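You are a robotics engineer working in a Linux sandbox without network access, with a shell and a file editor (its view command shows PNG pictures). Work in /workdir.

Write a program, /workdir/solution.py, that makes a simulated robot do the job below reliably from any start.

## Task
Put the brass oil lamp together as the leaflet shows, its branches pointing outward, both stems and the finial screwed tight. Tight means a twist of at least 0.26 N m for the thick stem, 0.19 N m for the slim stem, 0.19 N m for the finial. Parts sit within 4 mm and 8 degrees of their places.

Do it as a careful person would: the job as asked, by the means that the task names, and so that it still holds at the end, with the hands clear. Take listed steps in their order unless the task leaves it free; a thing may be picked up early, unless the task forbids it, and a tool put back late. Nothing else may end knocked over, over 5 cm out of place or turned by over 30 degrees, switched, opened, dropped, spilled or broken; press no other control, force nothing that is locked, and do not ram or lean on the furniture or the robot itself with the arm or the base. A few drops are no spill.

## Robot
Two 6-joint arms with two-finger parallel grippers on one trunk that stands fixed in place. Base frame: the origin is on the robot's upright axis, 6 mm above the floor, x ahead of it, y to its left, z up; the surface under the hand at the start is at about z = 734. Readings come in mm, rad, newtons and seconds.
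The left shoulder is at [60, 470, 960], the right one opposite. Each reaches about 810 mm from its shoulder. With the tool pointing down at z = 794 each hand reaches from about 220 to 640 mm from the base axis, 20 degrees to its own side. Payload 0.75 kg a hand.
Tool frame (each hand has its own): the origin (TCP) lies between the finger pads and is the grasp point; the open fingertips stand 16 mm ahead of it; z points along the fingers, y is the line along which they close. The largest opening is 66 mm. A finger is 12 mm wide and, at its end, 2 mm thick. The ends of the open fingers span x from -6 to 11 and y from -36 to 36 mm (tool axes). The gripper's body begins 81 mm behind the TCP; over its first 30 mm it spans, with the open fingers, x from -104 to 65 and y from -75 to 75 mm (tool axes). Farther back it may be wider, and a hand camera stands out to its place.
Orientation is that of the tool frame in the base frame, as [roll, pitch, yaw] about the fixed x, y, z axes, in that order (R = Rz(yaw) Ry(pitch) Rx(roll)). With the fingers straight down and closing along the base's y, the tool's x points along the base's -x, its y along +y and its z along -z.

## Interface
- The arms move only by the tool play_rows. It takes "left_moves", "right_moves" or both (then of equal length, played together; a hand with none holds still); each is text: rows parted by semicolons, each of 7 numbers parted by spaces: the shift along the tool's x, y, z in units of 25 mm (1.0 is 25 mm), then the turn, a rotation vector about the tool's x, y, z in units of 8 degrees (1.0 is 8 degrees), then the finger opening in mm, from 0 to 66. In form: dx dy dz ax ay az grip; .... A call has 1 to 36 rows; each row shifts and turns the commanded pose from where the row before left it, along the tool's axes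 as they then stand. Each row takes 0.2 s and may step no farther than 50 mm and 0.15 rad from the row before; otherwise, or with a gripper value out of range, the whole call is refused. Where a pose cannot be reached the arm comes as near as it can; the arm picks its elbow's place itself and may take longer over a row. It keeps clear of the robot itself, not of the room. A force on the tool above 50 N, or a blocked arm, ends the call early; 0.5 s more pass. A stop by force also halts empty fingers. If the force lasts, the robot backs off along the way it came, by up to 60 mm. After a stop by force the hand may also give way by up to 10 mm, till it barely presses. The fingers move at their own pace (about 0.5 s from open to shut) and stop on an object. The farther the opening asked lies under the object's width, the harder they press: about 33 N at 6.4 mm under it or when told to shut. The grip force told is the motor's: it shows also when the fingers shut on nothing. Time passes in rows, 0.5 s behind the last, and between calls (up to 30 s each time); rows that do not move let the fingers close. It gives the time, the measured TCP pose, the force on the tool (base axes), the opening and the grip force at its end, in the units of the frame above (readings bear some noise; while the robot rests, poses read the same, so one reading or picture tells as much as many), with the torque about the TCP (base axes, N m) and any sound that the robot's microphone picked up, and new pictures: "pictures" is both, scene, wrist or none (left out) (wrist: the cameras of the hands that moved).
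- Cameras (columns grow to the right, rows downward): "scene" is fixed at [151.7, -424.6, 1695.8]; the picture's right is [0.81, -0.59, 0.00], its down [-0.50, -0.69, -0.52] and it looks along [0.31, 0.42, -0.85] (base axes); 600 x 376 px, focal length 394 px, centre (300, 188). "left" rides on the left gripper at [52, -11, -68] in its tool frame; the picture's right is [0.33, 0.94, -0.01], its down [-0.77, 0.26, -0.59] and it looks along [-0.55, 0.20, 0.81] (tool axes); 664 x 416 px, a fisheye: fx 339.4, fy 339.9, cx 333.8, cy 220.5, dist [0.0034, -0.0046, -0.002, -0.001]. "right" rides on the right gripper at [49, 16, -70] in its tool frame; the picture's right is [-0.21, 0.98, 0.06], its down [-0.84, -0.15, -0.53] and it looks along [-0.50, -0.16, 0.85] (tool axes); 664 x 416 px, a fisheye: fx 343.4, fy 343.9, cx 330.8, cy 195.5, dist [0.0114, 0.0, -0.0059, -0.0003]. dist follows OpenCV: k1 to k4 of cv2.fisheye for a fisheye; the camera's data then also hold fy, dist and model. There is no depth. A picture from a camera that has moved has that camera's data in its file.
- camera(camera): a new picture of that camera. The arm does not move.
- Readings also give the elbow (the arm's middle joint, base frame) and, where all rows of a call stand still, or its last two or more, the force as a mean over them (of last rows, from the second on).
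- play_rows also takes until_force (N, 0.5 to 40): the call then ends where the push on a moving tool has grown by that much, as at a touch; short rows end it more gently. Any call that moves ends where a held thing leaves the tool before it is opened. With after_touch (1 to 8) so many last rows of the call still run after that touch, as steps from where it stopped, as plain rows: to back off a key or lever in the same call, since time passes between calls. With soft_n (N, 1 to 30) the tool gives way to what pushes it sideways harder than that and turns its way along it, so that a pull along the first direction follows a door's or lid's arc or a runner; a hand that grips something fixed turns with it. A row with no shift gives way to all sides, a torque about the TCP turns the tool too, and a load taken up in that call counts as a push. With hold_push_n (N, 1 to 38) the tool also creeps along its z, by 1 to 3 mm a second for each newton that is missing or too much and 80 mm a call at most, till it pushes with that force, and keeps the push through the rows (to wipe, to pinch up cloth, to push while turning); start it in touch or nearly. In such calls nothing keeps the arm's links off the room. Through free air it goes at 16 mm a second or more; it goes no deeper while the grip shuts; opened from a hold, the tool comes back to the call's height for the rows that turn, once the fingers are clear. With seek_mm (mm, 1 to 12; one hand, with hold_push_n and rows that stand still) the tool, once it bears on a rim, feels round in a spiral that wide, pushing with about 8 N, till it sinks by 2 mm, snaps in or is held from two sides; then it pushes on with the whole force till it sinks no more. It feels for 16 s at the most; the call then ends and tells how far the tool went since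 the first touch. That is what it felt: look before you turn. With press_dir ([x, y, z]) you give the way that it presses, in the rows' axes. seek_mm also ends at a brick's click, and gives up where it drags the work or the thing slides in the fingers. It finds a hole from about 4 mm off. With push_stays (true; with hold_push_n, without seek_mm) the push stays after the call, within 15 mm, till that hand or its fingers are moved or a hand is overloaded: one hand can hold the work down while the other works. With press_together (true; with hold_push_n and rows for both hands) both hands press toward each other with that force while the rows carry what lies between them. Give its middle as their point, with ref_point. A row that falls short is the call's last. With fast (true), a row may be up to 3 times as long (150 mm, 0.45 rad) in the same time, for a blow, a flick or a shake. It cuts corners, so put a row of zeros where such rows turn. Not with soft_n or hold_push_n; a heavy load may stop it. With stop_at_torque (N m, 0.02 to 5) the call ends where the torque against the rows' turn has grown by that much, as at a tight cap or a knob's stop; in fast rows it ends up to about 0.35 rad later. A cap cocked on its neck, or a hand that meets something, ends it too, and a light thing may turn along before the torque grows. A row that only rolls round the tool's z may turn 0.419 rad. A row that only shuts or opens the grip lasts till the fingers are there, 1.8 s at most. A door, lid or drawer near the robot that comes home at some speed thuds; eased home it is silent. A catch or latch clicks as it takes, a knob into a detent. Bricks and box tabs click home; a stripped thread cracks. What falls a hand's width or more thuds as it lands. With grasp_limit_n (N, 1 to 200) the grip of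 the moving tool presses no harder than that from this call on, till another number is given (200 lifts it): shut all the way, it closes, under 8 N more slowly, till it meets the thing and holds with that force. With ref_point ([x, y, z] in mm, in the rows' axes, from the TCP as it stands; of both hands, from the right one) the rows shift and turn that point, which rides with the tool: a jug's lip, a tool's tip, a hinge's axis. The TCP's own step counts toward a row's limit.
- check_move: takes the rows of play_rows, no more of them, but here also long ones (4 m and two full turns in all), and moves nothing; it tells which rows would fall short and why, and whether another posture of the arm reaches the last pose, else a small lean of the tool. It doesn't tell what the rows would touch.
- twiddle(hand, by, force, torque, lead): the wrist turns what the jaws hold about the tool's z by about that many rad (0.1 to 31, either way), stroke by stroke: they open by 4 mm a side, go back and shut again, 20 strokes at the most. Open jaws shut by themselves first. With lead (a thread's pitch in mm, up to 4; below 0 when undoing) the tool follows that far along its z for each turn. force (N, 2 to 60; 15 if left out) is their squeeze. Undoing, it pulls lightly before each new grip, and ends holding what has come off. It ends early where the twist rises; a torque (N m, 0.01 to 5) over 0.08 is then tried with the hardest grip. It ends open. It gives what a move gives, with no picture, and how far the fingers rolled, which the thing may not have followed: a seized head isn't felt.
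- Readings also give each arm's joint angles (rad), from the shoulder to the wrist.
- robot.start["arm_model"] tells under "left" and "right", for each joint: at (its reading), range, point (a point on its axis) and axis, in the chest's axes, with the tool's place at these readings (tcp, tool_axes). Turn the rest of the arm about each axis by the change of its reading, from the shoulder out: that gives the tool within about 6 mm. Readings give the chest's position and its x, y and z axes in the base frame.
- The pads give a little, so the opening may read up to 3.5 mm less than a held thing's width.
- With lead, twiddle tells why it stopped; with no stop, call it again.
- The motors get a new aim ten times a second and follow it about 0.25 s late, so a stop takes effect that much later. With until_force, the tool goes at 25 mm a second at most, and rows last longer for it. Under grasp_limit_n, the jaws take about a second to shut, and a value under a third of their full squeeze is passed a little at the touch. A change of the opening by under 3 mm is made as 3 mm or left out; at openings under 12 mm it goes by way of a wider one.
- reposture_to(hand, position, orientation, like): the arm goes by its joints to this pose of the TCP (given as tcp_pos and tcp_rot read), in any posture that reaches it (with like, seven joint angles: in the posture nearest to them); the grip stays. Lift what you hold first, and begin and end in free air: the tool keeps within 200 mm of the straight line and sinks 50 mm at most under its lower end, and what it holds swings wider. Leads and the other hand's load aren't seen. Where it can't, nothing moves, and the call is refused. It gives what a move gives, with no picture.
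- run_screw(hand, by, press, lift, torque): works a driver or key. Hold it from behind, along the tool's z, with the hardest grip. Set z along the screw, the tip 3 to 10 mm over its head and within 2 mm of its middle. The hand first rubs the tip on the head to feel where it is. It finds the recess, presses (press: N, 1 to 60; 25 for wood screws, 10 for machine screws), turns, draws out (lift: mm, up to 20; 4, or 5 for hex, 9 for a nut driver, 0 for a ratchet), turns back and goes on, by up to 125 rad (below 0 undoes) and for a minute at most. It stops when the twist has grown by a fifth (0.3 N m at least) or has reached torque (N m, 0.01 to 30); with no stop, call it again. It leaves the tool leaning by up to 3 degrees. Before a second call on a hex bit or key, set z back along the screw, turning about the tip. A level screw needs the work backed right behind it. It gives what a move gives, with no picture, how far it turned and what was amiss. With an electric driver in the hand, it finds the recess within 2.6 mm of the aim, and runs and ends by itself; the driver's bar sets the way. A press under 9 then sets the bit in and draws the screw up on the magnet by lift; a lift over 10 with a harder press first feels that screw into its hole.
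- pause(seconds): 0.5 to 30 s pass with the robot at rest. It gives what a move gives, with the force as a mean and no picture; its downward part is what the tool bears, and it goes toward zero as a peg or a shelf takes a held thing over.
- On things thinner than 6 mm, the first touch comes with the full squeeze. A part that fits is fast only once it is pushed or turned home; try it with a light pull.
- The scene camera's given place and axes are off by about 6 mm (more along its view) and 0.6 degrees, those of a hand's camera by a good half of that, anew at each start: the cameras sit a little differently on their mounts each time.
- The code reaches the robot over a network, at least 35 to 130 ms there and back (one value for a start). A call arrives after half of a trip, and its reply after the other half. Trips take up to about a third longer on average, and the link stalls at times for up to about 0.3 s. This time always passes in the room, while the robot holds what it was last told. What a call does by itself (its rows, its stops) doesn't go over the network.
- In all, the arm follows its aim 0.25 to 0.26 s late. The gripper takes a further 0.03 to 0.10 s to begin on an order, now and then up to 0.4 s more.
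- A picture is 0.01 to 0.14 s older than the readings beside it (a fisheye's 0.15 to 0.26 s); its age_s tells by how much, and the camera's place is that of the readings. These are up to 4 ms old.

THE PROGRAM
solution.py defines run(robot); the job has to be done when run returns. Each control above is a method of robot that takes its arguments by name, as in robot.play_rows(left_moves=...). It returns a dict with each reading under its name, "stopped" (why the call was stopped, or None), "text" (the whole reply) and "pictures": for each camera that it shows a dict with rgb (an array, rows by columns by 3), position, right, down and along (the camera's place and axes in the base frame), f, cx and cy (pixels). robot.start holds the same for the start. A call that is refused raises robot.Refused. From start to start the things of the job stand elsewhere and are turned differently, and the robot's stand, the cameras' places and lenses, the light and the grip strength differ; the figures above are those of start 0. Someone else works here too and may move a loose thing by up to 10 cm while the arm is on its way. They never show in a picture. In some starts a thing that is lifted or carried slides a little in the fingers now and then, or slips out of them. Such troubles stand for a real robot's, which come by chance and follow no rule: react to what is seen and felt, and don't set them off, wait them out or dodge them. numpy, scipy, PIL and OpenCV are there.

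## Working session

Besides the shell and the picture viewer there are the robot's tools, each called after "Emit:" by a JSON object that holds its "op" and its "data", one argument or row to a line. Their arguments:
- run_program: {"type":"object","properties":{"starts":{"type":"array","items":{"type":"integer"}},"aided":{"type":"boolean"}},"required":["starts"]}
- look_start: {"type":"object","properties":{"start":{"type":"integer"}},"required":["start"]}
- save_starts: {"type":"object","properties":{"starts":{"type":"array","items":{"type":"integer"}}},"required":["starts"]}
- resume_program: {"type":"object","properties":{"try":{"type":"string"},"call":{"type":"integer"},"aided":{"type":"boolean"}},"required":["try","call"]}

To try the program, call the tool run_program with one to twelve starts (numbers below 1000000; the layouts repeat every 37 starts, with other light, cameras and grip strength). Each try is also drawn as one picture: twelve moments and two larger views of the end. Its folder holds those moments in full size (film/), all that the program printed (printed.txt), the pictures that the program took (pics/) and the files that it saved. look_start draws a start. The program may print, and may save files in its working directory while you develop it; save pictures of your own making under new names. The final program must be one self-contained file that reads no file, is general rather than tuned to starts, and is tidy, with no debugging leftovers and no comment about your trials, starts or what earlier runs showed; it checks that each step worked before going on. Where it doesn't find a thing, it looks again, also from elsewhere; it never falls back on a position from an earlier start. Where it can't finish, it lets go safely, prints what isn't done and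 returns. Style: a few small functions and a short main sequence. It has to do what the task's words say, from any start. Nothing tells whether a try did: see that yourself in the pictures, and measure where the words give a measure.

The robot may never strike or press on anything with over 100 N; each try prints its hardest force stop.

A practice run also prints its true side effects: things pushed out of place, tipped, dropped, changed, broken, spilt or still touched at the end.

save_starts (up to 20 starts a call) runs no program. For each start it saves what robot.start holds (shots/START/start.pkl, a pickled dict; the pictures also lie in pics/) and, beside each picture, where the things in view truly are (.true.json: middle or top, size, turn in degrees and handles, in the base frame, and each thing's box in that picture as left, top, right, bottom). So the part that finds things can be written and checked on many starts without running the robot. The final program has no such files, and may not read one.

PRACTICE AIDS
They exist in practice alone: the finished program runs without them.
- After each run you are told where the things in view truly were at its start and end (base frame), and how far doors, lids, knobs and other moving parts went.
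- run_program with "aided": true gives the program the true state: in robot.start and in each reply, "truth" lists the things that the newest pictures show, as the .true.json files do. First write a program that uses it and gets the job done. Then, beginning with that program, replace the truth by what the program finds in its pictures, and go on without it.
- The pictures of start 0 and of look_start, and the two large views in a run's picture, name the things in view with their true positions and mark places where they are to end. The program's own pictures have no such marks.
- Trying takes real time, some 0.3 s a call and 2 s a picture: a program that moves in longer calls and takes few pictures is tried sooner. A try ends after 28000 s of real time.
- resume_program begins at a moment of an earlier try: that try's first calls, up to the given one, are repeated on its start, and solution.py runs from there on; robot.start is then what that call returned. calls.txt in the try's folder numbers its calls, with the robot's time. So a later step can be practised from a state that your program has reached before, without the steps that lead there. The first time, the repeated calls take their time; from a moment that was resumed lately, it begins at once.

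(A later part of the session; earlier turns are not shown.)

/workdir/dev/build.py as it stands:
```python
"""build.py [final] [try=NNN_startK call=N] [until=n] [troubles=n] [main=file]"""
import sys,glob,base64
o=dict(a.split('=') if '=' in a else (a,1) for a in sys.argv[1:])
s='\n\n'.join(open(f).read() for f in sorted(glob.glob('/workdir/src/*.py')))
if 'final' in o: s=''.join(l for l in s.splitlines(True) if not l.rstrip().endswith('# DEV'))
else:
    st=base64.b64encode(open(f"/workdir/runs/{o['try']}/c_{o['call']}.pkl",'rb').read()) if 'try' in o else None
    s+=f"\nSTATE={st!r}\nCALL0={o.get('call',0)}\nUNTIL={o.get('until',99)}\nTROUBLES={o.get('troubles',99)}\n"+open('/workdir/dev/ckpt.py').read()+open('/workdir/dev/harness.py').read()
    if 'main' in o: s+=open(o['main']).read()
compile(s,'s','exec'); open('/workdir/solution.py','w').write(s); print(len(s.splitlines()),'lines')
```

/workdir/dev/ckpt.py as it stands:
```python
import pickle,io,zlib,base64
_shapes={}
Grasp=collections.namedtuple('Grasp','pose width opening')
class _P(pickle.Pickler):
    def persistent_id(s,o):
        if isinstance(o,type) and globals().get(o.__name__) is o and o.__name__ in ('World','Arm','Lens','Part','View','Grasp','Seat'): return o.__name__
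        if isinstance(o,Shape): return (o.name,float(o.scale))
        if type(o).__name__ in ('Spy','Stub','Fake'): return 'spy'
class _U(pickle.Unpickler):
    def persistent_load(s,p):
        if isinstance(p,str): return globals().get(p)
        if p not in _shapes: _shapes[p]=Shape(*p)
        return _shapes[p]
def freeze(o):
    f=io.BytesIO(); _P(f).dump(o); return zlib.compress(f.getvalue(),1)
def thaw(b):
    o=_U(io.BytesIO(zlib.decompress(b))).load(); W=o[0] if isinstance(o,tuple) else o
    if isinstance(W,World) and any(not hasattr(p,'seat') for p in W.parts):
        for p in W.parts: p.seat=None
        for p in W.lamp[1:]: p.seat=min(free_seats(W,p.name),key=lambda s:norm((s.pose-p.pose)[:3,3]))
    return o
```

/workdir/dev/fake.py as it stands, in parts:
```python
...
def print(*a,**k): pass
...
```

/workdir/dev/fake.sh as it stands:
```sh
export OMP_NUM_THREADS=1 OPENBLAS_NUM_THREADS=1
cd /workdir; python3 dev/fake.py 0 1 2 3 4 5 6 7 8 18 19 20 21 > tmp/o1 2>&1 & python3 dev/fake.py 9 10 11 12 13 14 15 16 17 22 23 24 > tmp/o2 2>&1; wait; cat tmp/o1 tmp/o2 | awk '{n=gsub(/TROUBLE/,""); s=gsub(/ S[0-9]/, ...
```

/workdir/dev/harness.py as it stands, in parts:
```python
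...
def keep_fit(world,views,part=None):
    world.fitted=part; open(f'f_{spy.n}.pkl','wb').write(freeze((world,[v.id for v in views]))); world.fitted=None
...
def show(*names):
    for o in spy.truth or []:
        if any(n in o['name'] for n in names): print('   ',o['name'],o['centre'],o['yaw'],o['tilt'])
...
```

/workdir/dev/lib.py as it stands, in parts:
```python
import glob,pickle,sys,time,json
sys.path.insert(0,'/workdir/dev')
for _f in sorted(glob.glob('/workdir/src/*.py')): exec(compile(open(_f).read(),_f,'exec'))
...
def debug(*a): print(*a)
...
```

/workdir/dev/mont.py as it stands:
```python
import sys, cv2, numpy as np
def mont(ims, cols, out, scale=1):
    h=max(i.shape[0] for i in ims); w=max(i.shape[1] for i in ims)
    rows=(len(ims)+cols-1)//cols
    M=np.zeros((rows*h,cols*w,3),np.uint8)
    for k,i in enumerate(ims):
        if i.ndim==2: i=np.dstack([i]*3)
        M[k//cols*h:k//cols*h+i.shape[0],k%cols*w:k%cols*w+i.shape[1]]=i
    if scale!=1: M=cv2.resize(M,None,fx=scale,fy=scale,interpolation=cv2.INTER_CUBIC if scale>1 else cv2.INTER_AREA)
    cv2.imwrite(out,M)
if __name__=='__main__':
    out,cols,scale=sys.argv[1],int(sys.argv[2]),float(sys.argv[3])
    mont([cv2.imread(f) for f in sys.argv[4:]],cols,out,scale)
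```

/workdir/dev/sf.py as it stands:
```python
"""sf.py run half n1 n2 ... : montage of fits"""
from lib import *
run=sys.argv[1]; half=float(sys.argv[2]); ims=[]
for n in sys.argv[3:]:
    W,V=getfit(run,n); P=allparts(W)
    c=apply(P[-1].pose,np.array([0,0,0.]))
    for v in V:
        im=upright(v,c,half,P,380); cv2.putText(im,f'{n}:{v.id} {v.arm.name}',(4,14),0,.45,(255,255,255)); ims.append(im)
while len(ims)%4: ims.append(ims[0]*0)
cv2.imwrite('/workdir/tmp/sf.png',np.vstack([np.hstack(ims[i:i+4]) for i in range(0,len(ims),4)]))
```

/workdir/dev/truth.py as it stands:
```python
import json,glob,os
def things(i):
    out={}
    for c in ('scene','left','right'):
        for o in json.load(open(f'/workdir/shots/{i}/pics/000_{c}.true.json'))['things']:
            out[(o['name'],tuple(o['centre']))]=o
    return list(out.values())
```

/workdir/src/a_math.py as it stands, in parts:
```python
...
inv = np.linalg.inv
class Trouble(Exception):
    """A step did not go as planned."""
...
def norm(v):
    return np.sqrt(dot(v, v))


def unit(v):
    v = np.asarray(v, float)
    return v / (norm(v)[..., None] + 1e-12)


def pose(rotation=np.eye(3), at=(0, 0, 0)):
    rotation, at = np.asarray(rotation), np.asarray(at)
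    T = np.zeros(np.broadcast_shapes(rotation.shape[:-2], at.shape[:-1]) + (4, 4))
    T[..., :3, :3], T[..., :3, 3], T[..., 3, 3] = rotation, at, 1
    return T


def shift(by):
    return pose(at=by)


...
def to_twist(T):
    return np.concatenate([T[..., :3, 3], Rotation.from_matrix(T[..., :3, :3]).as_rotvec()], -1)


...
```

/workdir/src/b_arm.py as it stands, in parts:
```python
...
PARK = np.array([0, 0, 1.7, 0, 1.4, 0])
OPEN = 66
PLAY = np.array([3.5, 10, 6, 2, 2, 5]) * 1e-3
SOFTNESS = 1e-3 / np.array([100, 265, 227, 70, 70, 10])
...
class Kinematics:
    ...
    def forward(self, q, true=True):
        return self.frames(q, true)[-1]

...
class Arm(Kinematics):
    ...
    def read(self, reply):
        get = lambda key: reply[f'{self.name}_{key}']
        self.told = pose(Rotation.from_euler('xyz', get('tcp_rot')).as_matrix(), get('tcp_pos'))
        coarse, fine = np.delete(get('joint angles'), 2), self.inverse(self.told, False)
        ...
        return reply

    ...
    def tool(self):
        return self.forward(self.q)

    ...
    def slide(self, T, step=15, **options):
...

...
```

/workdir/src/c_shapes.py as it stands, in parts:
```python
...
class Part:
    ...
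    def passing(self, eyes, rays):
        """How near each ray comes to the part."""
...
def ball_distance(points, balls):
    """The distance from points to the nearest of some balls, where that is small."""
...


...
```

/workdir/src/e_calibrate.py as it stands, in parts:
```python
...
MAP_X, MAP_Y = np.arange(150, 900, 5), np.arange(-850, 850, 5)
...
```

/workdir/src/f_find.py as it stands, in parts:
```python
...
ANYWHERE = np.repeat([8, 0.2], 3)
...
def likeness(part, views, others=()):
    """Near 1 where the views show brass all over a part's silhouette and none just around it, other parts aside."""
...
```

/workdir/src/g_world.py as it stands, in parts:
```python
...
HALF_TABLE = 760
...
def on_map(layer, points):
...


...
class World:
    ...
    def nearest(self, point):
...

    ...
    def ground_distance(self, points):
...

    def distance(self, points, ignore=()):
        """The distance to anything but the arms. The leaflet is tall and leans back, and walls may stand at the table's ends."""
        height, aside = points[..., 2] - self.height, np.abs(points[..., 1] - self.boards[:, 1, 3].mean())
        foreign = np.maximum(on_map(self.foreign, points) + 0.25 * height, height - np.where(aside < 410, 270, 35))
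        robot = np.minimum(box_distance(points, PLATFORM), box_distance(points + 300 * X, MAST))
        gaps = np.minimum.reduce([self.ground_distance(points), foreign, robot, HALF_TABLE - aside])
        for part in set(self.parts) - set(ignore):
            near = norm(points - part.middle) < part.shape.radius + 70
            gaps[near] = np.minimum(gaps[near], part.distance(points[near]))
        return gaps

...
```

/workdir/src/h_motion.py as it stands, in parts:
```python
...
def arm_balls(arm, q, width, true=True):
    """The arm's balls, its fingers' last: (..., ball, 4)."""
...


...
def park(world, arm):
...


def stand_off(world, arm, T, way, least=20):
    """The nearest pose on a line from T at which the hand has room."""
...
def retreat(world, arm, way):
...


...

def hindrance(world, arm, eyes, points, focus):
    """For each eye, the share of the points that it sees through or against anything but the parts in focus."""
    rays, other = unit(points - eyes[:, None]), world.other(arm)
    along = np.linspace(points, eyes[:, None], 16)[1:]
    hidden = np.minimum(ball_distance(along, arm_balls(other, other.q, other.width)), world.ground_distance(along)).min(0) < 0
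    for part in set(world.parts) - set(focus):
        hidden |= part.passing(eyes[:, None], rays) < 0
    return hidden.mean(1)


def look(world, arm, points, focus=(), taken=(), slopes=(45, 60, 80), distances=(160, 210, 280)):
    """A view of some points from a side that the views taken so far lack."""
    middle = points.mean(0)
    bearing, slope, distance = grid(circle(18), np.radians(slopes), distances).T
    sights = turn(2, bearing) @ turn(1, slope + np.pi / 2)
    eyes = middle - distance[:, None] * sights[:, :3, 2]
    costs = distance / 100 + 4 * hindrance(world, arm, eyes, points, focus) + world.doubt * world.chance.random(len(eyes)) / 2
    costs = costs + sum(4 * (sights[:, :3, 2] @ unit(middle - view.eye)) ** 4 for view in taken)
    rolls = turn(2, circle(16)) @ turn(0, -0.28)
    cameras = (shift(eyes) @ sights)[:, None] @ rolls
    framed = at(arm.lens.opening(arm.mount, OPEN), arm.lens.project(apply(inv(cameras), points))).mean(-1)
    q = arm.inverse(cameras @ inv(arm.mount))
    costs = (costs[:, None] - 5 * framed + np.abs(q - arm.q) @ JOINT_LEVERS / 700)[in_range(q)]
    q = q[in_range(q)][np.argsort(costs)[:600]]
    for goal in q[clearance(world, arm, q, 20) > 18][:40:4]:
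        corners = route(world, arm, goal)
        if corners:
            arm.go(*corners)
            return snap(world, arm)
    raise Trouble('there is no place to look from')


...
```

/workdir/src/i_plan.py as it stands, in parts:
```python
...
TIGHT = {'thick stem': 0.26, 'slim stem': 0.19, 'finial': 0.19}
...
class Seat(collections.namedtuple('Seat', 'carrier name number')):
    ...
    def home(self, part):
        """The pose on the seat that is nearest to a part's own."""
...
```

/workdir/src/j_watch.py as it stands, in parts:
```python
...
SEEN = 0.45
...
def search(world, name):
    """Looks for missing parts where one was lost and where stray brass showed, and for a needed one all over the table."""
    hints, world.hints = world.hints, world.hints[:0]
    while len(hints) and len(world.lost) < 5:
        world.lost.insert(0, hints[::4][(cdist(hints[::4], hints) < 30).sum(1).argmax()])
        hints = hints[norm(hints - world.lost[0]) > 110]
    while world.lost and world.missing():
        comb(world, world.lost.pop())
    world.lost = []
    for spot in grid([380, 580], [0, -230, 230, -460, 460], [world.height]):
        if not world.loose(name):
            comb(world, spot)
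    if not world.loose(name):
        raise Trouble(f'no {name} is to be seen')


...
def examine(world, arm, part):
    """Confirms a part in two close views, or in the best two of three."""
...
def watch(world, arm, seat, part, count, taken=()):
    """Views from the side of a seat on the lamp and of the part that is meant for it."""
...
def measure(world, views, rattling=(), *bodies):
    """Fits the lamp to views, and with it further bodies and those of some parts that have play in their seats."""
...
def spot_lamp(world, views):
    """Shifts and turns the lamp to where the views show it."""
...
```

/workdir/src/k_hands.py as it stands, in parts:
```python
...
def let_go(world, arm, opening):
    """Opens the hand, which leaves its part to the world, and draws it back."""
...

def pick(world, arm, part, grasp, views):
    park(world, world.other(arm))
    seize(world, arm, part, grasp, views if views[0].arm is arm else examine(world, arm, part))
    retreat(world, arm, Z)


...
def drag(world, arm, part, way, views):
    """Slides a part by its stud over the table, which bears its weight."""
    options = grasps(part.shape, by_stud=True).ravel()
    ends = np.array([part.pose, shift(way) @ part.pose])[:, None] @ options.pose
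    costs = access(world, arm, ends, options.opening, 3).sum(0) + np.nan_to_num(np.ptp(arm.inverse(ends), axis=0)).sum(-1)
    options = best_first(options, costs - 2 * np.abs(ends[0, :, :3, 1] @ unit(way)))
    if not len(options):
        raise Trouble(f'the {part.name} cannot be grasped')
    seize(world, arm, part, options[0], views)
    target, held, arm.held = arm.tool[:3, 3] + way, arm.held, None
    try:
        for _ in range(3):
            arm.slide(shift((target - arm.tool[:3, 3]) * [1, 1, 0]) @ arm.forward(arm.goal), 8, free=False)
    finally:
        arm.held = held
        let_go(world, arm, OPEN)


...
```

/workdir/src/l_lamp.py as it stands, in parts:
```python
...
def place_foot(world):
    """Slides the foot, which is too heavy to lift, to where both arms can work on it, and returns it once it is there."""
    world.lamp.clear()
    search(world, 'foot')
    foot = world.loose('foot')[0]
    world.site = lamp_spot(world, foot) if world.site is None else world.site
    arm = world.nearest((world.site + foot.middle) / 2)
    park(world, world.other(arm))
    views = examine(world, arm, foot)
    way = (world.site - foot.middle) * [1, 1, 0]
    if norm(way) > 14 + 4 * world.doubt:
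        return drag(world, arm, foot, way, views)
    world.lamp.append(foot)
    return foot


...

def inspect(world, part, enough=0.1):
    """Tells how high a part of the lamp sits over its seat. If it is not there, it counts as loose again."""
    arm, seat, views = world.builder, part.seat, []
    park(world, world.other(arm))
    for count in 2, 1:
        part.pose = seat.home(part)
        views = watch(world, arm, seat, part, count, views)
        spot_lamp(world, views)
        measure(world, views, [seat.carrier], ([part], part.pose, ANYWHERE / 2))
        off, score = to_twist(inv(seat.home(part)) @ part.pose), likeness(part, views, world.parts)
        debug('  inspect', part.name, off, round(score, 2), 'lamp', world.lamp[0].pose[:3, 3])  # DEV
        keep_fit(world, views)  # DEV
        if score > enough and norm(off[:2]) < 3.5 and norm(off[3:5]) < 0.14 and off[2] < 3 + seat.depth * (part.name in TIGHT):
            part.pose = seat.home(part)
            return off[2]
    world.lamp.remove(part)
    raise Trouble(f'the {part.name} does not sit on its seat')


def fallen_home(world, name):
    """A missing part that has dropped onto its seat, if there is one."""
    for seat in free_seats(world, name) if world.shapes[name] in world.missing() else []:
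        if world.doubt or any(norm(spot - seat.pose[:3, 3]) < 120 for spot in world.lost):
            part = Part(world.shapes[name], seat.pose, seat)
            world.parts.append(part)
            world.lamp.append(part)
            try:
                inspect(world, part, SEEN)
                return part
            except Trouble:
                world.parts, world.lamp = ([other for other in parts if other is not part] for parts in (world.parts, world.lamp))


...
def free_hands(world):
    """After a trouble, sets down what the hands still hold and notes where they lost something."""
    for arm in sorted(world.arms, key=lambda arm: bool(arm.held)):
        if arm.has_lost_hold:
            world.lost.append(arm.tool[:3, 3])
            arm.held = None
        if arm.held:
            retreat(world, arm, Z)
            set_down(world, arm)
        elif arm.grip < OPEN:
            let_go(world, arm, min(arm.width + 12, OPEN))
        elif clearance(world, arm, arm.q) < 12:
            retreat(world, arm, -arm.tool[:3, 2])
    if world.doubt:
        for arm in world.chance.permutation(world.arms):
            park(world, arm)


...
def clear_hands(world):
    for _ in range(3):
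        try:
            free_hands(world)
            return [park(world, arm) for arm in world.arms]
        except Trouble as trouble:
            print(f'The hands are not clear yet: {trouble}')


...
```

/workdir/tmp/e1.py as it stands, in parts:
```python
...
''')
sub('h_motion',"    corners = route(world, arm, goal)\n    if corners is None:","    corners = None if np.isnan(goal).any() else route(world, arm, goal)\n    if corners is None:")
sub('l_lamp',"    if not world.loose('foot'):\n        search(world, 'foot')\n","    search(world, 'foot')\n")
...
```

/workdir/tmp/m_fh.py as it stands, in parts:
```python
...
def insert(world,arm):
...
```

```bash
cd /workdir && tail -4 runs/037_start29/calls.txt; ls -lat --time-style=full-iso runs/037_start29 | head -8 | cut -c24-; du -sh runs/037_start29 runs/034_start24; ls runs/037_start29/pics | wc -l; ls runs/034_start24/pics | wc -l; awk '$1>=1754' runs/037_start29/log.txt | grep -v "creep\|^ *at" | sed 's/  */ /g' | awk '/== 1754/{c=1} c' | cut -c1-130 | head -70
```

```text
2766 5214.7 s camera
2767 5224.1 s play_rows
2768 5225.2 s pause
2769 5225.2 s camera

ent    4096 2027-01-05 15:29:05.955350864 +0000 ..
ent   20480 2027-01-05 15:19:24.271326329 +0000 .
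ent    4096 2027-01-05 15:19:24.067326321 +0000 film
ent  205689 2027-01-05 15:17:39.971321930 +0000 f_2769.pkl
ent   33791 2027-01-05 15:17:39.967321930 +0000 log.txt
ent  700450 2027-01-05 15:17:38.311321860 +0000 v_2769.pkl
ent   36864 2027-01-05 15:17:38.271651245 +0000 pics
522M	runs/037_start29
742M	runs/034_start24
1086
1510
== 1754 cup t=3088 real=3766
1763 confirm <cup [ 316.2 -133.1 898.9] tilt 5.8> -0.3 -0.46
cup: the cup is not where it was; trying again
== 1763 cup t=3112 real=3785
1770 inspect cup [-1.9 1.12 -1.27 -0.02 -0.01 0. ] -1.2 lamp [316.98 -41.47 741.7 ]
1773 inspect cup [-1.75 1.43 -1.3 -0.02 -0. -0. ] -0.87 lamp [317.18 -41.35 742.23]
1791 cup [-1.2 0. ] <cup [296.5 32.4 752.8] tilt 69.0> 3447
1791 cup [0.15 0.51] <cup [261.2 37.1 771.2] tilt 103.1> 3447
1802 confirm <cup [263.7 46. 760.6] tilt 107.9> 0.46 0.62
1806 confirm <cup [263.1 47.3 757.5] tilt 107.6> 0.61 0.59
1815 seize left <cup [263.1 47.3 757.5] tilt 107.6> width 40.1 43.1 tool z [ 0.17 -0.29 -0.94] at [-12. -3. 22.]
1826 confirm <cup [558.8 3.6 852.8] tilt 76.4> 0.85 0.82
1829 confirm <cup [563.1 1.7 855.6] tilt 80.2> 0.7 0.22
1838 seize right <cup [563.1 1.7 855.6] tilt 80.2> width 40.7 43.1 tool z [ 0.4 0.9 -0.17] at [-1. 2. 32.]
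1854 in hand [ 0.77 -1.82 -1.78 0.02 0. 0. ] off [ 3.64 3.81 29.7 0. -0.04] like 0.19 0.85 lamp [317.6 -42.89 742.77]
1864 sunk [-0.81 3.51 2.36] lean 2
1865 wiggled [-0.7 3.41 2.35]
1866 wiggled [-0.17 3.5 1.83]
1870 in hand [ 7.17 -0.38 4.98 0. -0.03 0.01] off [ 2.09 -2.29 -1.77 0.03 -0.02] like 0.64 0.87 lamp [317.42 -42.21 742.15]
1880 inspect cup [-0.66 -1.88 0.88 -0.02 0.01 -0. ] -0.37 lamp [317.01 -41.18 742.08]
1883 inspect cup [ 0.45 -1.48 0.34 -0.02 -0. 0. ] -0.39 lamp [317.14 -41.28 741.87]
cup: the cup does not sit on its seat; trying again
== 1883 cup t=3383 real=4060
1893 confirm <cup [ 310.9 -137. 895.6] tilt 0.0> -0.31 -1.2
cup: the cup is not where it was; trying again
== 1893 cup t=3406 real=4076
1900 inspect cup [ 2.44 -0.99 -1.88 0.06 0.02 -0. ] -0.87 lamp [315.8 -40.56 741.82]
1903 inspect cup [ 2.31 -0.6 -0.05 -0.01 -0.03 -0. ] -1.2 lamp [316.68 -41.46 742.15]
1923 cup [0.96 0.95] <cup [ 335.3 -136.7 758.3] tilt 61.7> 3156
1929 confirm <cup [ 335.2 -136.8 758.4] tilt 61.7> 0.95 0.91
1932 confirm <cup [ 335.2 -136.7 758. ] tilt 62.2> 0.97 0.93
1942 seize right <cup [ 335.2 -136.7 758. ] tilt 62.2> width 42.2 43.1 tool z [-0.45 0.12 -0.88] at [-6. -2. 35.]
1953 in hand [ 3.31 0.67 -2.91 -0.01 -0.04 0.02] off [ 0.47 -0.7 27.81 0.02 -0.02] like 0.95 0.88 lamp [317.79 -43.39 743.13]
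1963 sunk [ 0.26 -0.55 -1.78] lean 40
1967 in hand [-0.99 -0.45 1.07 0.01 0.01 -0.01] off [ 0.73 -0.24 -0.22 0. 0.01] like 0.86 0.80 lamp [317.53 -42.44 742.99]
1978 inspect cup [ 0.46 -0.11 0.1 -0. 0.02 0. ] 0.96 lamp [317.05 -41.75 741.9 ]
== 1978 cup t=3575 real=4224
1984 inspect cup [ 0.3 2.54 -1.06 -0. 0.01 -0. ] -1.2 lamp [317.87 -42.01 742.56]
1987 inspect cup [ 1.3 1.8 -0.16 -0.01 -0.03 -0. ] -1.2 lamp [317.67 -42.31 742.45]
cup: the cup does not sit on its seat; trying again
== 1987 cup t=3595 real=4241
1996 confirm <cup [224.1 -33.5 899.2] tilt 0.0> -0.38 -1.2
cup: the cup is not where it was; trying again
== 1996 cup t=3612 real=4254
2003 inspect cup [ 1.06 -2.08 0.13 0.01 -0.03 -0. ] -1.2 lamp [317.41 -42.08 742.61]
2006 inspect cup [-0.73 -1.84 -0.06 -0.03 -0.02 -0. ] -1.2 lamp [317.14 -41.98 742.24]
2025 cup [-1.2 -1.2] <cup [374.4 -84.9 753.6] tilt 52.3> 1624
2025 cup [0. 0.] <cup [383.6 -39.8 761.3] tilt 107.3> 1624
2045 cup [0.26 0.76] <cup [258.2 182.5 753.7] tilt 62.6> 6061
2051 confirm <cup [257.9 185.1 742.4] tilt 42.2> 0.9 0.82
2054 confirm <cup [258.6 185.3 741.5] tilt 36.4> 0.93 0.89
 >> 2060 play_rows left hand out of reach, approached as far as the arm can: row 1 (row 1: the arm would meet the robot's body; sh
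cup: out of reach; trying again
== 2060 cup t=3756 real=4360
2073 confirm <cup [256.2 182.3 745. ] tilt 39.2> 0.75 0.71
2076 confirm <cup [255.8 182.3 745.5] tilt 40.9> 0.72 0.55
2085 seize left <cup [255.8 182.3 745.5] tilt 40.9> width 42.4 43.1 tool z [-0.29 0.2 -0.93] at [-0. -0. 32.]
2096 in hand [ 3.26 0.49 -1.54 -0.01 -0.11 -0.02] off [-2.54 1.64 27.57 0.03 -0.11] like -0.07 0.97 lamp [316.45 -43.78 743.29]
cup: the cup has shifted in the hand; trying again
== 2096 cup t=3822 real=4415
2101 in hand [ 0.71 -0.34 -0.37 -0. -0.02 -0. ]
2105 set down [-4.8 1.92 -2.65]
2119 confirm <cup [475. 62.1 755.5] tilt 0.0> -1.2 -1.2
cup: the cup is not where it was; trying again
== 2119 cup t=3872 real=4459
2126 spot [-8 -8 0] [np.float64(0.4), np.float64(0.4)]
2126 inspect cup [-1.61 -1.28 -0.92 0.01 -0.01 -0. ] -1.2 lamp [316.82 -41.38 742.22]
2129 inspect cup [-1.01 2.04 1.26 0.02 0.01 -0. ] -1.2 lamp [316.81 -41.49 742.13]
2148 cup [0.53 0. ] <cup [421.3 89.8 745.9] tilt 46.2> 934
2148 cup [0.88 0.9 ] <cup [421.5 95.4 759. ] tilt 179.7> 934
```

```bash
cd /workdir && (cd dev; python3 -c "
from lib import *
W=thaw(open('/workdir/runs/037_start29/c_2758.pkl','rb').read()); print(len(W.hints), W.inland[[0,-1]].max(), W.inland[:,[0,-1]].max())") ; cat > tmp/e.py <<'E'
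import sys; sys.path.insert(0,'/workdir/dev'); from ed import *
cut('h_motion','def hindrance(','def look(world','''def hindrance(world, arm, eyes, points, focus):
    """For each eye, the share of the points that it sees through other things, or against anything but the table."""
    rays, other = unit(points - eyes[:, None]), world.other(arm)
    along = np.linspace(points, eyes[:, None], 16)[1:]
    hidden = np.minimum(ball_distance(along, arm_balls(other, other.q, other.width)), world.ground_distance(along)).min(0) < 0
    for part in set(world.parts) - set(focus):
        hidden |= part.passing(eyes[:, None], rays) < 0
    behind = points + rays * (points[:, 2:] - world.height) / np.maximum(-rays[..., 2:], 0.05)
    return np.maximum(hidden, 0.7 * (on_map(world.inland, behind) < 0)).mean(1)


''')
sub('j_watch','''    hints, world.hints = world.hints, world.hints[:0]
''','''    hints, world.hints = world.hints[::len(world.hints) // 1500 + 1], world.hints[:0]
''')
sub('j_watch','''hints[::4][(cdist(hints[::4], hints) < 30)''','''hints[(cdist(hints, hints) < 30)''')
sub('k_hands','''def pick(world, arm, part, grasp, views):''','''def lift(world, arm):
    """Raises the held part till it has room, but lets go of it if it doesn't come."""
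    T, height = stand_off(world, arm, arm.forward(arm.goal), Z), arm.tool[2, 3]
    if T[2, 3] > height + 15:
        arm.slide(shift((height + 20 - T[2, 3]) * Z) @ T, 10, free=False)
        debug('  lifted', round(arm.tool[2, 3] - height, 1))  # DEV
        if arm.tool[2, 3] < height + 5:
            raise Trouble(f'the {let_go(world, arm, arm.grasp.opening).name} is stuck')
    arm.slide(T, 10)


def pick(world, arm, part, grasp, views):''')
sub('k_hands','''examine(world, arm, part))
    retreat(world, arm, Z)''','''examine(world, arm, part))
    lift(world, arm)''')
sub('l_lamp','''            retreat(world, arm, Z)
            set_down''','''            lift(world, arm)
            set_down''')
sub('k_hands','''    """Slides a part by its stud over the table, which bears its weight."""''','''    """Slides a part by its stud over the table, taking some of its weight off that."""''')
sub('k_hands','''    try:
        for _ in range(3):
            arm.slide(shift((target - arm.tool[:3, 3]) * [1, 1, 0]) @ arm.forward(arm.goal), 8, free=False)''','''    relief = min(0.4 * part.shape.weight, PAYLOAD)
    try:
        for _ in range(4):
            arm.slide(shift((target - arm.tool[:3, 3]) * [1, 1, 0]) @ arm.forward(arm.goal), 8, push=-relief, free=False)
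            debug('  dragged', arm.tool[:3, 3] - target)  # DEV''')
sub('b_arm','OPEN = 66\n','OPEN, PAYLOAD = 66, 7.3\n')
sub('l_lamp','''    arm = world.nearest((world.site + foot.middle) / 2)
''','''    arm = world.nearest((world.site + foot.middle) / 2)
    arm = world.other(arm) if world.doubt % 3 == 2 else arm
''')
cut('l_lamp','def inspect(','def fallen_home','''def inspect(world, part, enough=0.1):
    """Tells how high a part of the lamp sits over its seat. If it is not there, it counts as loose again."""
    arm, seat, taken = world.builder, part.seat, []
    park(world, world.other(arm))
    for _ in range(2):
        part.pose = seat.home(part)
        taken = watch(world, arm, seat, part, 2, taken)
        views = taken[-2:]
        spot_lamp(world, views)
        measure(world, views, [seat.carrier], ([part], part.pose, ANYWHERE / 2))
        off, score = to_twist(inv(seat.home(part)) @ part.pose), likeness(part, views, world.parts)
        debug('  inspect', part.name, off, round(score, 2), 'lamp', world.lamp[0].pose[:3, 3])  # DEV
        keep_fit(world, views)  # DEV
        if score > enough and norm(off[:2]) < 3.5 and norm(off[3:5]) < 0.14 and off[2] < 3 + seat.depth * (part.name in TIGHT):
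            part.pose = seat.home(part)
            return off[2]
    if part.name in TIGHT and -0.1 < score < SEEN:
        raise Trouble(f'the {part.name} cannot be made out')
    world.lamp.remove(part)
    raise Trouble(f'the {part.name} does not sit on its seat')


''')
E
python3 tmp/e.py; grep -n "retreat(" src/*.py; grep -h "inspect" runs/037_start{25,26,28,30,31,32,33,34,36}/log.txt runs/034_start{20,37,38,39,40,41,43,46,47,55}/log.txt | sed 's/.*inspect \(.*\) \[.*\] \(.*\) lamp.*/\1|\2/' | awk -F'|' '{a[$1]=a[$1]" "($2<0.6?$2:""); n[$1]++} END{for(k in a){s=a[k]; gsub(/  +/," ",s); print k,n[k],s}}'
```

```text
42304 296.14185 175.0
src/h_motion.py:107:def retreat(world, arm, way):
src/k_hands.py:15:    retreat(world, arm, -arm.tool[:3, 2])
src/l_lamp.py:242:            retreat(world, arm, -arm.tool[:3, 2])
finial 40  0.54 0.18 0.39 0.46 0.12 
slim stem 38  0.5 0.32 0.59 0.53 
drip dish 19  
hub 20  
thick stem 38  
branch 84  -1.2 -1.2 -0.55 -0.36 -1.2 -1.2 -0.44 -0.36 
cup 152  0.41 0.43 0.55 0.44 
spouted dish 19  
```

```bash
cd /workdir && cat > tmp/e.py <<'E'
import sys; sys.path.insert(0,'/workdir/dev'); from ed import *
sub('h_motion','''0.7 * (on_map(world.inland, behind) < 0)''','''0.7 * ~world.is_table(behind)''')
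sub('g_world','''    def distance(self, points, ignore=()):''','''    def aside(self, points):
        return np.abs(points[..., 1] - self.boards[:, 1, 3].mean())

    def is_table(self, points):
        return (on_map(self.inland, points) > 0) & (self.aside(points) < HALF_TABLE) & (points[..., 0] < MAP_X[-1])

    def distance(self, points, ignore=()):''')
sub('g_world','''points[..., 2] - self.height, np.abs(points[..., 1] - self.boards[:, 1, 3].mean())''','''points[..., 2] - self.height, self.aside(points)''')
E
python3 tmp/e.py; for k in 25 26 27 28 29 30 31 32 33 34 36; do cp runs/037_start$k/c_90.pkl tmp/world_$k.pkl; done; ls tmp/world_*.pkl | wc -l; sed -i 's/18 19 20 21 >/18 19 20 21 25 26 27 28 29 >/; s/22 23 24 >/22 23 24 30 31 32 33 34 36 >/' dev/fake.sh
(nohup sh dev/fake.sh > tmp/fake_out.txt 2>&1 &); cat > tmp/m_show.py <<'E'
_sight=sight
def sight(*a):
    r=_sight(*a); show('finial','slim'); return r
E
python3 dev/build.py try=037_start29 call=1211 troubles=4 main=tmp/m_show.py
```

```text
38
2169 lines
```

Emit:
{"op": "resume_program", "data": {
  "try": "037_start29",
  "call": 1211,
  "aided": true
}}

```text
start 29: the program ran to its end; ended at 2562 s after 292 calls; force stops 0; side effects: none; picture: runs/041_start29/film.png
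truly, at the start (base frame, mm): lamp foot middle [519.0, 39.0, 775.0], turned 119.0 degrees; drip dish middle [555.0, 417.0, 765.0], turned 88.0 degrees; lamp hub middle [440.0, 250.0, 768.0], turned -3.0 degrees; spouted oil dish middle [546.0, 233.0, 765.0], turned -15.0 degrees; lamp branch middle [254.0, -382.0, 773.0], turned -80.0 degrees; oil cup middle [420.0, -307.0, 771.0], turned -1.0 degrees; lamp branch middle [294.0, -285.0, 762.0], turned -172.0 degrees; oil cup middle [362.0, -243.0, 771.0], turned 13.0 degrees; lamp branch middle [450.0, -401.0, 766.0], turned -78.0 degrees; oil cup middle [526.0, -348.0, 771.0], turned -33.0 degrees; lamp branch middle [371.0, -354.0, 777.0], turned -105.0 degrees; oil cup middle [521.0, -452.0, 771.0], turned -10.0 degrees; thick stem middle [435.0, 331.0, 774.0], turned 111.0 degrees; slim stem middle [323.0, 326.0, 769.0], turned 179.0 degrees; finial middle [332.0, 103.0, 755.0], turned -27.0 degrees; stem board middle [464.0, 279.0, 755.0], turned -85.0 degrees
truly, at the end (base frame, mm): lamp foot middle [318.0, -35.0, 775.0], turned 113.0 degrees; drip dish middle [319.0, -35.0, 787.0], turned 177.0 degrees; lamp hub middle [319.0, -36.0, 862.0], turned -82.0 degrees; spouted oil dish middle [316.0, -33.0, 953.0], turned -130.0 degrees; lamp branch middle [376.0, -28.0, 873.0], turned 8.0 degrees; oil cup middle [225.0, -48.0, 897.0], turned -20.0 degrees; oil cup middle [306.0, 58.0, 897.0], turned -39.0 degrees; lamp branch middle [262.0, -43.0, 873.0], turned -172.0 degrees; oil cup middle [412.0, -23.0, 897.0], turned -64.0 degrees; lamp branch middle [326.0, -93.0, 873.0], turned -82.0 degrees; oil cup middle [332.0, -128.0, 897.0], turned -166.0 degrees; thick stem middle [318.0, -35.0, 840.0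], turned 150.0 degrees; slim stem middle [318.0, -35.0, 922.0], turned 139.0 degrees; finial middle [318.0, -35.0, 989.0], turned -18.0 degrees; branch board middle [400.0, -312.0, 764.0], turned -101.0 degrees; stem board middle [464.0, 279.0, 755.0], turned -85.0 degrees
END 1503 2561.8 959
```

```bash
cd /workdir && sed 's/  */ /g' runs/041_start29/log.txt | cut -c1-170 | grep -v "creep\|stroke"; cat tmp/fake_out.txt | awk '{print $1,$2,$3,$4,$(NF-2)}' | tr '\n' ';'
```

```text
== 1211 finial t=2049 real=0
1218 confirm <finial [330.8 101.7 753.8] tilt 100.4> 0.96 0.96
1221 confirm <finial [330.9 101.9 753.8] tilt 100.2> 0.97 0.96
1230 seize left <finial [330.9 101.9 753.8] tilt 100.2> width 24.6 24.8 tool z [-0.5 -0.42 -0.76] at [-6. 2. 3.]
1231 lifted 16.9
1239 confirm <finial [551.7 -22.8 856.2] tilt 82.0> 0.96 0.94
1242 confirm <finial [551.6 -22.8 855.9] tilt 82.3> 0.97 0.92
1251 seize right <finial [551.6 -22.8 855.9] tilt 82.3> width 24.6 24.8 tool z [ 0.22 0.97 -0.13] at [ 0. 0. 24.]
1266 in hand [-0.55 -1.39 -1.24 0. 0. 0. ] off [-0.43 -1.05 26.13 0. 0. ] like 0.89 0.86 lamp [317.97 -35.74 742.82]
 slim stem [319.0, -35.0, 922.0] 146.0 0
 finial [320.0, -34.0, 1015.0] 141.0 0
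1274 sunk [ 0.01 -0.51 8.21] lean 1
1278 in hand [-0.52 0.12 1.14 0.01 0.03 -0. ] off [-1.41 0.1 7.03 0.02 0. ] like 0.82 0.67 lamp [317.46 -35.42 742.85]
 slim stem [319.0, -35.0, 922.0] 146.0 0
 finial [319.0, -35.0, 997.0] 142.0 0
1282 pulled -0.0
1293 inspect finial [ 0.21 0.02 -2.49 -0.01 -0.01 0. ] 0.17 lamp [318.07 -33.2 742.65]
1302 seize right <finial [317.1 -33.3 988. ] tilt 0.2> width 25.2 24.8 tool z [ 0. 0. -1.] at [ 0. -0. 23.]
1454 tighten 4 0.27 0.09
1459 tighten 10 0.19 0.09
1464 tighten 18 0.23 0.09
1469 tighten 10 0.28 0.09
1478 inspect finial [ 0.14 -0.07 -1.42 0. 0. -0. ] 0.58 lamp [317.68 -33.91 742.75]
== 1478 cup t=2499 real=905
1484 inspect cup [-0.14 0.19 -0.31 -0.01 -0.03 0. ] 0.97 lamp [317.27 -33.34 742.02]
== 1484 cup t=2511 real=916
1490 inspect cup [-0.44 0.41 -0.45 -0. 0.01 -0. ] 0.95 lamp [317.84 -33.74 742.76]
== 1490 cup t=2528 real=930
1496 inspect cup [-0.18 0.33 -0.21 -0.03 0. 0. ] 0.97 lamp [317.37 -35.07 742.35]
== 1496 cup t=2541 real=942
1502 inspect cup [ 0.05 0.57 -0.28 -0.04 -0.01 0. ] 0.93 lamp [317.3 -34.18 741.85]
END 1503 2561.8 959
0 T0 S0 H3 n=886;1 T0 S0 H3 n=886;2 T0 S0 H4 n=909;3 T0 S0 H3 n=886;4 T0 S1 H3 n=914;5 T0 S2 H1 n=896;6 T0 S1 H4 n=937;7 T0 S0 H2 n=863;8 T0 S0 H3 n=834;18 T0 S0 H5 n=930;19 T1 S1 H4 n=950;20 T0 S1 H2 n=896;21 T0 S0 H3 n=886;25 T0 S0 H2 n=810;26 T0 S0 H3 n=886;27 T0 S0 H3 n=887;28 T0 S0 H2 n=861;29 T1 S1 H2 n=903;9 T0 S1 H1 n=822;10 T0 S4 H4 n=1028;11 T0 S0 H3 n=886;12 T0 S0 H3 n=886;13 T0 S0 H3 n=833;14 T0 S0 H5 n=939;15 T0 S0 H1 n=840;16 T0 S0 H5 n=930;17 T0 S0 H4 n=909;22 T0 S0 H0 n=764;23 T0 S0 H3 n=884;24 T0 S2 H2 n=917;30 T0 S0 H3 n=886;31 T0 S0 H2 n=868;32 T0 S1 H3 n=919;33 T0 S0 H2 n=864;34 T0 S1 H3 n=912;36 T0 S0 H2 n=861;
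```

```bash
cd /workdir/dev && python3 sf.py 041_start29 70 1293 1478; grep "^29 \|^19 " ../tmp/o1 | grep -o ".\{60\}TROUBLE.\{140\}"
```

```text
0 I0 | sl: l12@51!0 I79 l0@51 | br: r45@16 I47 | br: r51@22 TROUBLE<the branch has shifted in the hand ['insert', 'insert', 'aim']> | br: S68(510,-90) r28@45 H16/110 l69@17 I2 | br: r22@-3 H16/110 l24@26 I47
51@48 I40 r0@50 | br: r9@40 I77 | br: r2@17 I2 | br: r35@21 TROUBLE<the branch has shifted in the hand ['insert', 'insert', 'aim']> | br: S7(359,-570) r8@17 I3 | br: r2@67 H11/110 l32@22 I13 | cu: r0 I2 | cu
```

View /workdir/tmp/sf.png

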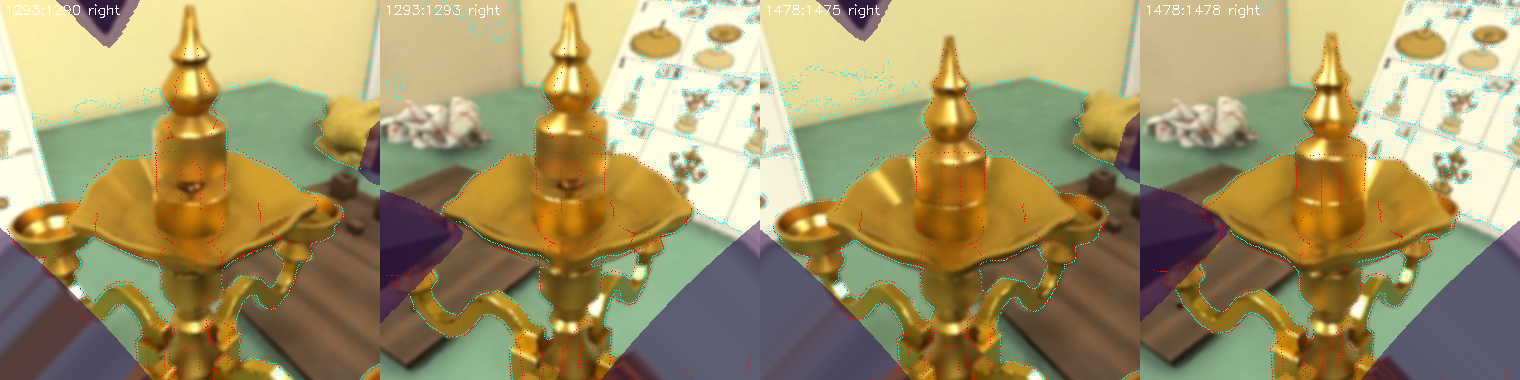

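```bash
cd /workdir && cat dev/ins.py dev/lib.py dev/rel.py | cut -c1-260
```

```text
"""ins.py name runs-glob : insertion statistics"""
import re,glob,sys,os
num=lambda s:[float(x) for x in re.findall(r'-?\d+\.?\d*',s)]
for d in sorted(glob.glob('/workdir/runs/'+sys.argv[2])):
    f=d+'/log.txt' if os.path.exists(d+'/log.txt') else d+'/printed.txt'; name=''; out=[]; cur=None
    for l in open(f):
        if l.startswith('=='): name=l; cur=None
        if sys.argv[1] not in name: continue
        v=num(l)
        if ' sunk' in l: cur=['L%d'%v[4],'%.0f'%v[3]]; out.append(cur); t=v
        elif cur and 'wiggled' in l: cur.append('%.0f'%v[3]); t=v
        elif cur and ' off ' in l: cur.append('t%.1f a%.1f h%.1f k%.1f'%((t[1]**2+t[2]**2)**.5,(v[7]**2+v[8]**2)**.5,v[9],v[12])); last=cur; cur=None
        elif 'pulled' in l and out: out[-1].append('p%.1f'%v[1])
    print(d[-11:].replace('start',''),' | '.join(' '.join(c) for c in out))
import glob,pickle,sys,time,json
sys.path.insert(0,'/workdir/dev')
for _f in sorted(glob.glob('/workdir/src/*.py')): exec(compile(open(_f).read(),_f,'exec'))
exec(open('/workdir/dev/ckpt.py').read())
def debug(*a): print(*a)
from mont import mont
from truth import things
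np.set_printoptions(precision=2, suppress=True, linewidth=170)
def start(i): return pickle.load(open(f'/workdir/shots/{i}/start.pkl','rb'))
class Stub:
    def __init__(s,st): s.start=st
def load(run,i):
    arms={h:Arm(h,Stub(start(i))) for h in('left','right')}; V=[]
    for v in pickle.load(open(f'/workdir/runs/{run:03d}_start{i}/views.pkl','rb')):
        a=arms[v['h']]; a.read(v['last']); V.append(View(a,v['c'])); V[-1].raw=v
    return arms,V
def overlay(v):
    im=v.rgb[...,::-1].copy(); im[v.open==0]=im[v.open==0]//2+np.uint8([60,0,30]); im[(v.marks==0)&(v.open>0)]=(120,0,0)
    for u in v.lens.project(v.edge).round().astype(int): im[u[1],u[0]]=(255,255,0)
    return im
def overlay(v):
    im=v.rgb[...,::-1].copy(); im[v.open==0]=im[v.open==0]//2+np.uint8([60,0,30]); im[(v.marks==0)&(v.open>0)]=(120,0,0)
    for u in v.lens.project(v.brass_rim[0]).round().astype(int): im[u[1],u[0]]=(255,255,0)
    for u in v.lens.project(v.table_rim[0]).round().astype(int): im[u[1],u[0]]=(255,0,255)
    return im
def prep(run,i):
    arms,V=load(run,i); A=[arms['left'],arms['right']]
    for a in A: a.lens.learn_colours([v for v in V if v.arm is a])
    for v in V: v.classify()
    bench,share=calibrate(A,V)
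    for v in V: v.place(); v.classify()
    return A,V,bench,share
def cached(run,i):
    import os
    f=f'/workdir/tmp/cal_{run}_{i}.pkl'
    if not os.path.exists(f):
        A,V,bench,share=prep(run,i); pickle.dump(([a.errors for a in A],bench),open(f,'wb')); return A,V,bench
    E,bench=pickle.load(open(f,'rb')); arms,V=load(run,i); A=[arms['left'],arms['right']]
    for a,e in zip(A,E): a.lens.learn_colours([v for v in V if v.arm is a]); a.set_errors(e)
    for v in V: v.place(); v.classify()
    return A,V,bench
def alltruth(V):
    T={}
    for v in V:
        for o in v.raw['truth']: T[(o['name'],tuple(np.round(np.array(o['centre'])/6)))]=o
    return list(T.values())
def draw(im,v,part,cam=None,col=(0,0,255),S=1,o=(0,0)):
    cam=inv(part.pose)@(v.pose if cam is None else cam); sh=part.shape; r=unit(sh.skin-cam[:3,3])
    g=sh.graze(np.tile(cam[:3,3],(len(r),1)),r)[0]
    for u in v.lens.project(apply(inv(cam),sh.skin[g>-.12])): cv2.circle(im,tuple(((u-o+.5)*S-.5).round().astype(int).tolist()),int(S>2.5),col,-1)
def crop(v,part,cam=None,size=300,others=()):
    cam=v.pose if cam is None else cam
    u=v.lens.project(apply(inv(cam)@part.pose,part.shape.skin)); c=(u.max(0)+u.min(0))/2; r=np.ptp(u,axis=0).max()/2+10; S=size/(2*r); o=c-r
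    im=np.ascontiguousarray(v.rgb[...,::-1]); im[v.open==0]=im[v.open==0]//2+np.uint8([40,0,20])
    im=cv2.warpAffine(im,np.array([[S,0,(.5-o[0])*S-.5],[0,S,(.5-o[1])*S-.5]]),(size,size),flags=cv2.INTER_CUBIC)
    for u in v.lens.project(v.brass_rim[0]): cv2.circle(im,tuple(((u-o+.5)*S-.5).round().astype(int).tolist()),0,(255,255,0),-1)
    for p in (part,*others): draw(im,v,p,cam,S=S,o=o)
    return im
def more(A,run,i=0,idx=None):
    arms={a.name:a for a in A}; V=[]
    for v in pickle.load(open(f'/workdir/runs/{run:03d}_start{i}/views.pkl','rb')):
        a=arms[v['h']]; a.read(v['last']); V.append(View(a,v['c'])); V[-1].raw=v; V[-1].classify()
    return V
def log5(A):
    arms={a.name:a for a in A}; V=[]
    for n,k,r,_ in pickle.load(open('/workdir/runs/005_start0/log.pkl','rb')):
        if n!='camera': last=r
        elif k['camera'] in arms:
            a=arms[k['camera']]; a.read(last); V.append(View(a,r['pictures'][a.name])); V[-1].classify()
    return V
def envelope(data,size=480):
    sh=data[0][0].shape; R=np.hypot(*sh.skin[:,:2].T).max()/sh.scale+4; Hh=sh.skin[:,2].max()/sh.scale+4; S=size/max(R,Hh+4)
    im=np.zeros((int((Hh+4)*S)+1,int(R*S)+1),np.float32)
    for part,views,cams in data:
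        _,e,r,o=rim_near(part,views,cams,900); L=inv(part.pose); e=apply(L,e); r=r@L[:3,:3].T; o=o@L[:3,:3].T
        g,w=part.shape.graze(e,r); ok=(np.abs(g)<4)&(dot(part.shape.gradient(w),o)>0.3)
        P=(w[ok,None]+np.linspace(-3,3,13)[:,None]*r[ok,None]).reshape(-1,3)/part.shape.scale
        u,v=(np.hypot(P[:,0],P[:,1])*S).astype(int),((Hh-P[:,2])*S).astype(int); k=(u<im.shape[1])&(v>=0)&(v<im.shape[0]); np.add.at(im,(v[k],u[k]),1)
    im=np.dstack([np.clip(np.sqrt(im/np.percentile(im[im>0],98))*255,0,255).astype(np.uint8)]*3)
    for k in range(0,100,5):
        if k*S<im.shape[1]: im[:,int(k*S),0]=255 if k%10==0 else 130
        if k<Hh: im[int((Hh-k)*S),:,0]=255 if k%10==0 else 130
    vv,uu=np.indices(im.shape[:2]); d=sh.distance(sh.scale*np.dstack([uu/S,uu*0,Hh-vv/S])); im[np.abs(d)<.6/S]=(0,0,255)
    return im

def world_of(i):
    A,V,bench=cached(20 if i in (0,1,4,5,9,12) else 21,i)
    for a in A: a.q=PARK; a.relax()
    W=World(A,bench,V)
    for v in V: W.screen(v)
    return W,V
def getview(run,n,W=None):
    w,d,truth=thaw(open(f'/workdir/runs/{run}/v_{n}.pkl','rb').read()); v=View.__new__(View); v.__dict__.update(d); v.place(); w.screen(v); v.world,v.truth=w,truth; return v
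def getfit(run,n):
    W,ids=thaw(open(f'/workdir/runs/{run}/f_{n}.pkl','rb').read()); return W,[getview(run,i) for i in ids]
def allparts(W): return W.parts+[W.fitted] if getattr(W,'fitted',None) else W.parts+[Part(a.held.shape,a.tool@a.held.pose) for a in W.arms if a.held]
def ids(run,kind): return sorted(int(f.split('_')[-1][:-4]) for f in glob.glob(f'/workdir/runs/{run}/{kind}_[0-9]*.pkl'))
def upright(v,centre,half,parts=(),size=400,marks=True):
    """Rectified crop looking at centre, z up, half = mm at the centre's distance."""
    C=frame(v.eye,centre-v.eye,-Z+.01*X); f=size/2*norm(centre-v.eye)/half
    vv,uu=np.indices((size,size)); P=apply(C,np.dstack([uu-size/2,vv-size/2,uu*0+f]).reshape(-1,3)); u=v.project(P)
    im=np.ascontiguousarray(at(v.rgb,u).reshape(size,size,3)[...,::-1]); h=(at(v.open,u)==0).reshape(size,size); im[h]=im[h]//2+np.uint8([40,0,20])
    def dots(P,col):
        p=apply(inv(C),P); p=p[p[:,2]>0]; p=(p[:,:2]/p[:,2:]*f+size/2).round().astype(int); p=p[((p>=0)&(p<size)).all(1)]; im[p[:,1],p[:,0]]=col
    if marks: dots(apply(v.pose,v.brass_rim[0]*100),(255,255,0))
    for p in parts:
        S=apply(p.pose,p.shape.skin); dots(S[p.passing(v.eye,unit(S-v.eye))>-.15],(0,0,255))
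    return im
"""rel.py : error of part-vs-axis measurement at hover, for variants"""
exec(open('/workdir/dev/lib.py').read())
import re,os
cv2.setNumThreads(1)
TN={'finial':'finial','slim stem':'slim stem','thick stem':'thick stem','hub':'lamp hub'}
def cases(name,pat):
    for d in sorted(glob.glob('/workdir/runs/'+pat)):
        run=d.split('/')[-1]; f=d+'/log.txt' if os.path.exists(d+'/log.txt') else d+'/printed.txt'; cur=''
        for l in open(f):
            if l.startswith('=='): cur=l
            if name in cur and ' off ' in l:
                n=l.split()[0]; W1,i=thaw(open(f'{d}/f_{n}.pkl','rb').read())
                if len(i)<3: continue
                V=[getview(run,k) for k in i]; T={o['name']:o for v in V for o in v.truth or []}
                axis=[T[k]['centre'] for k in ('lamp foot','thick stem','slim stem')[:{'finial':3,'slim stem':2,'hub':2,'thick stem':1}[name]] if k in T]
                if TN[name] in T and axis and not V[-1].arm.has_lost_hold: yield run,n,V,np.subtract(T[TN[name]]['centre'],np.mean(axis,0))[:2]
def trial(V,f):
    W=V[-1].world; arm=V[-1].arm; keep=[p.pose for p in W.parts]; part=arm.carried(); seat=free_seats(W,part.name)[0]
    f(W,V,seat,part,arm); r=(part.middle-seat.pose[:3,3])[:2]
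    for p,T in zip(W.parts,keep): p.pose=T
    return r
def base(W,V,seat,part,arm): measure(W,V,[seat.carrier],([part],arm.tool,IN_HAND))
def withg(f=base,**k):
    def g(*a):
        old={n:globals()[n] for n in k}; globals().update(k); f(*a); globals().update(old)
    return g
def report(name,pat,variants):
    R=[]
    for run,n,V,true in cases(name,pat):
        R.append([norm(trial(V,f)-true) for f in variants.values()])
        if max(R[-1])>1.7: print(run,n,np.round(R[-1],1))
    print(name,len(R),list(variants),'rms',np.sqrt(np.mean(np.square(R),0)),'>1.7',np.mean(np.array(R)>1.7,0))
```

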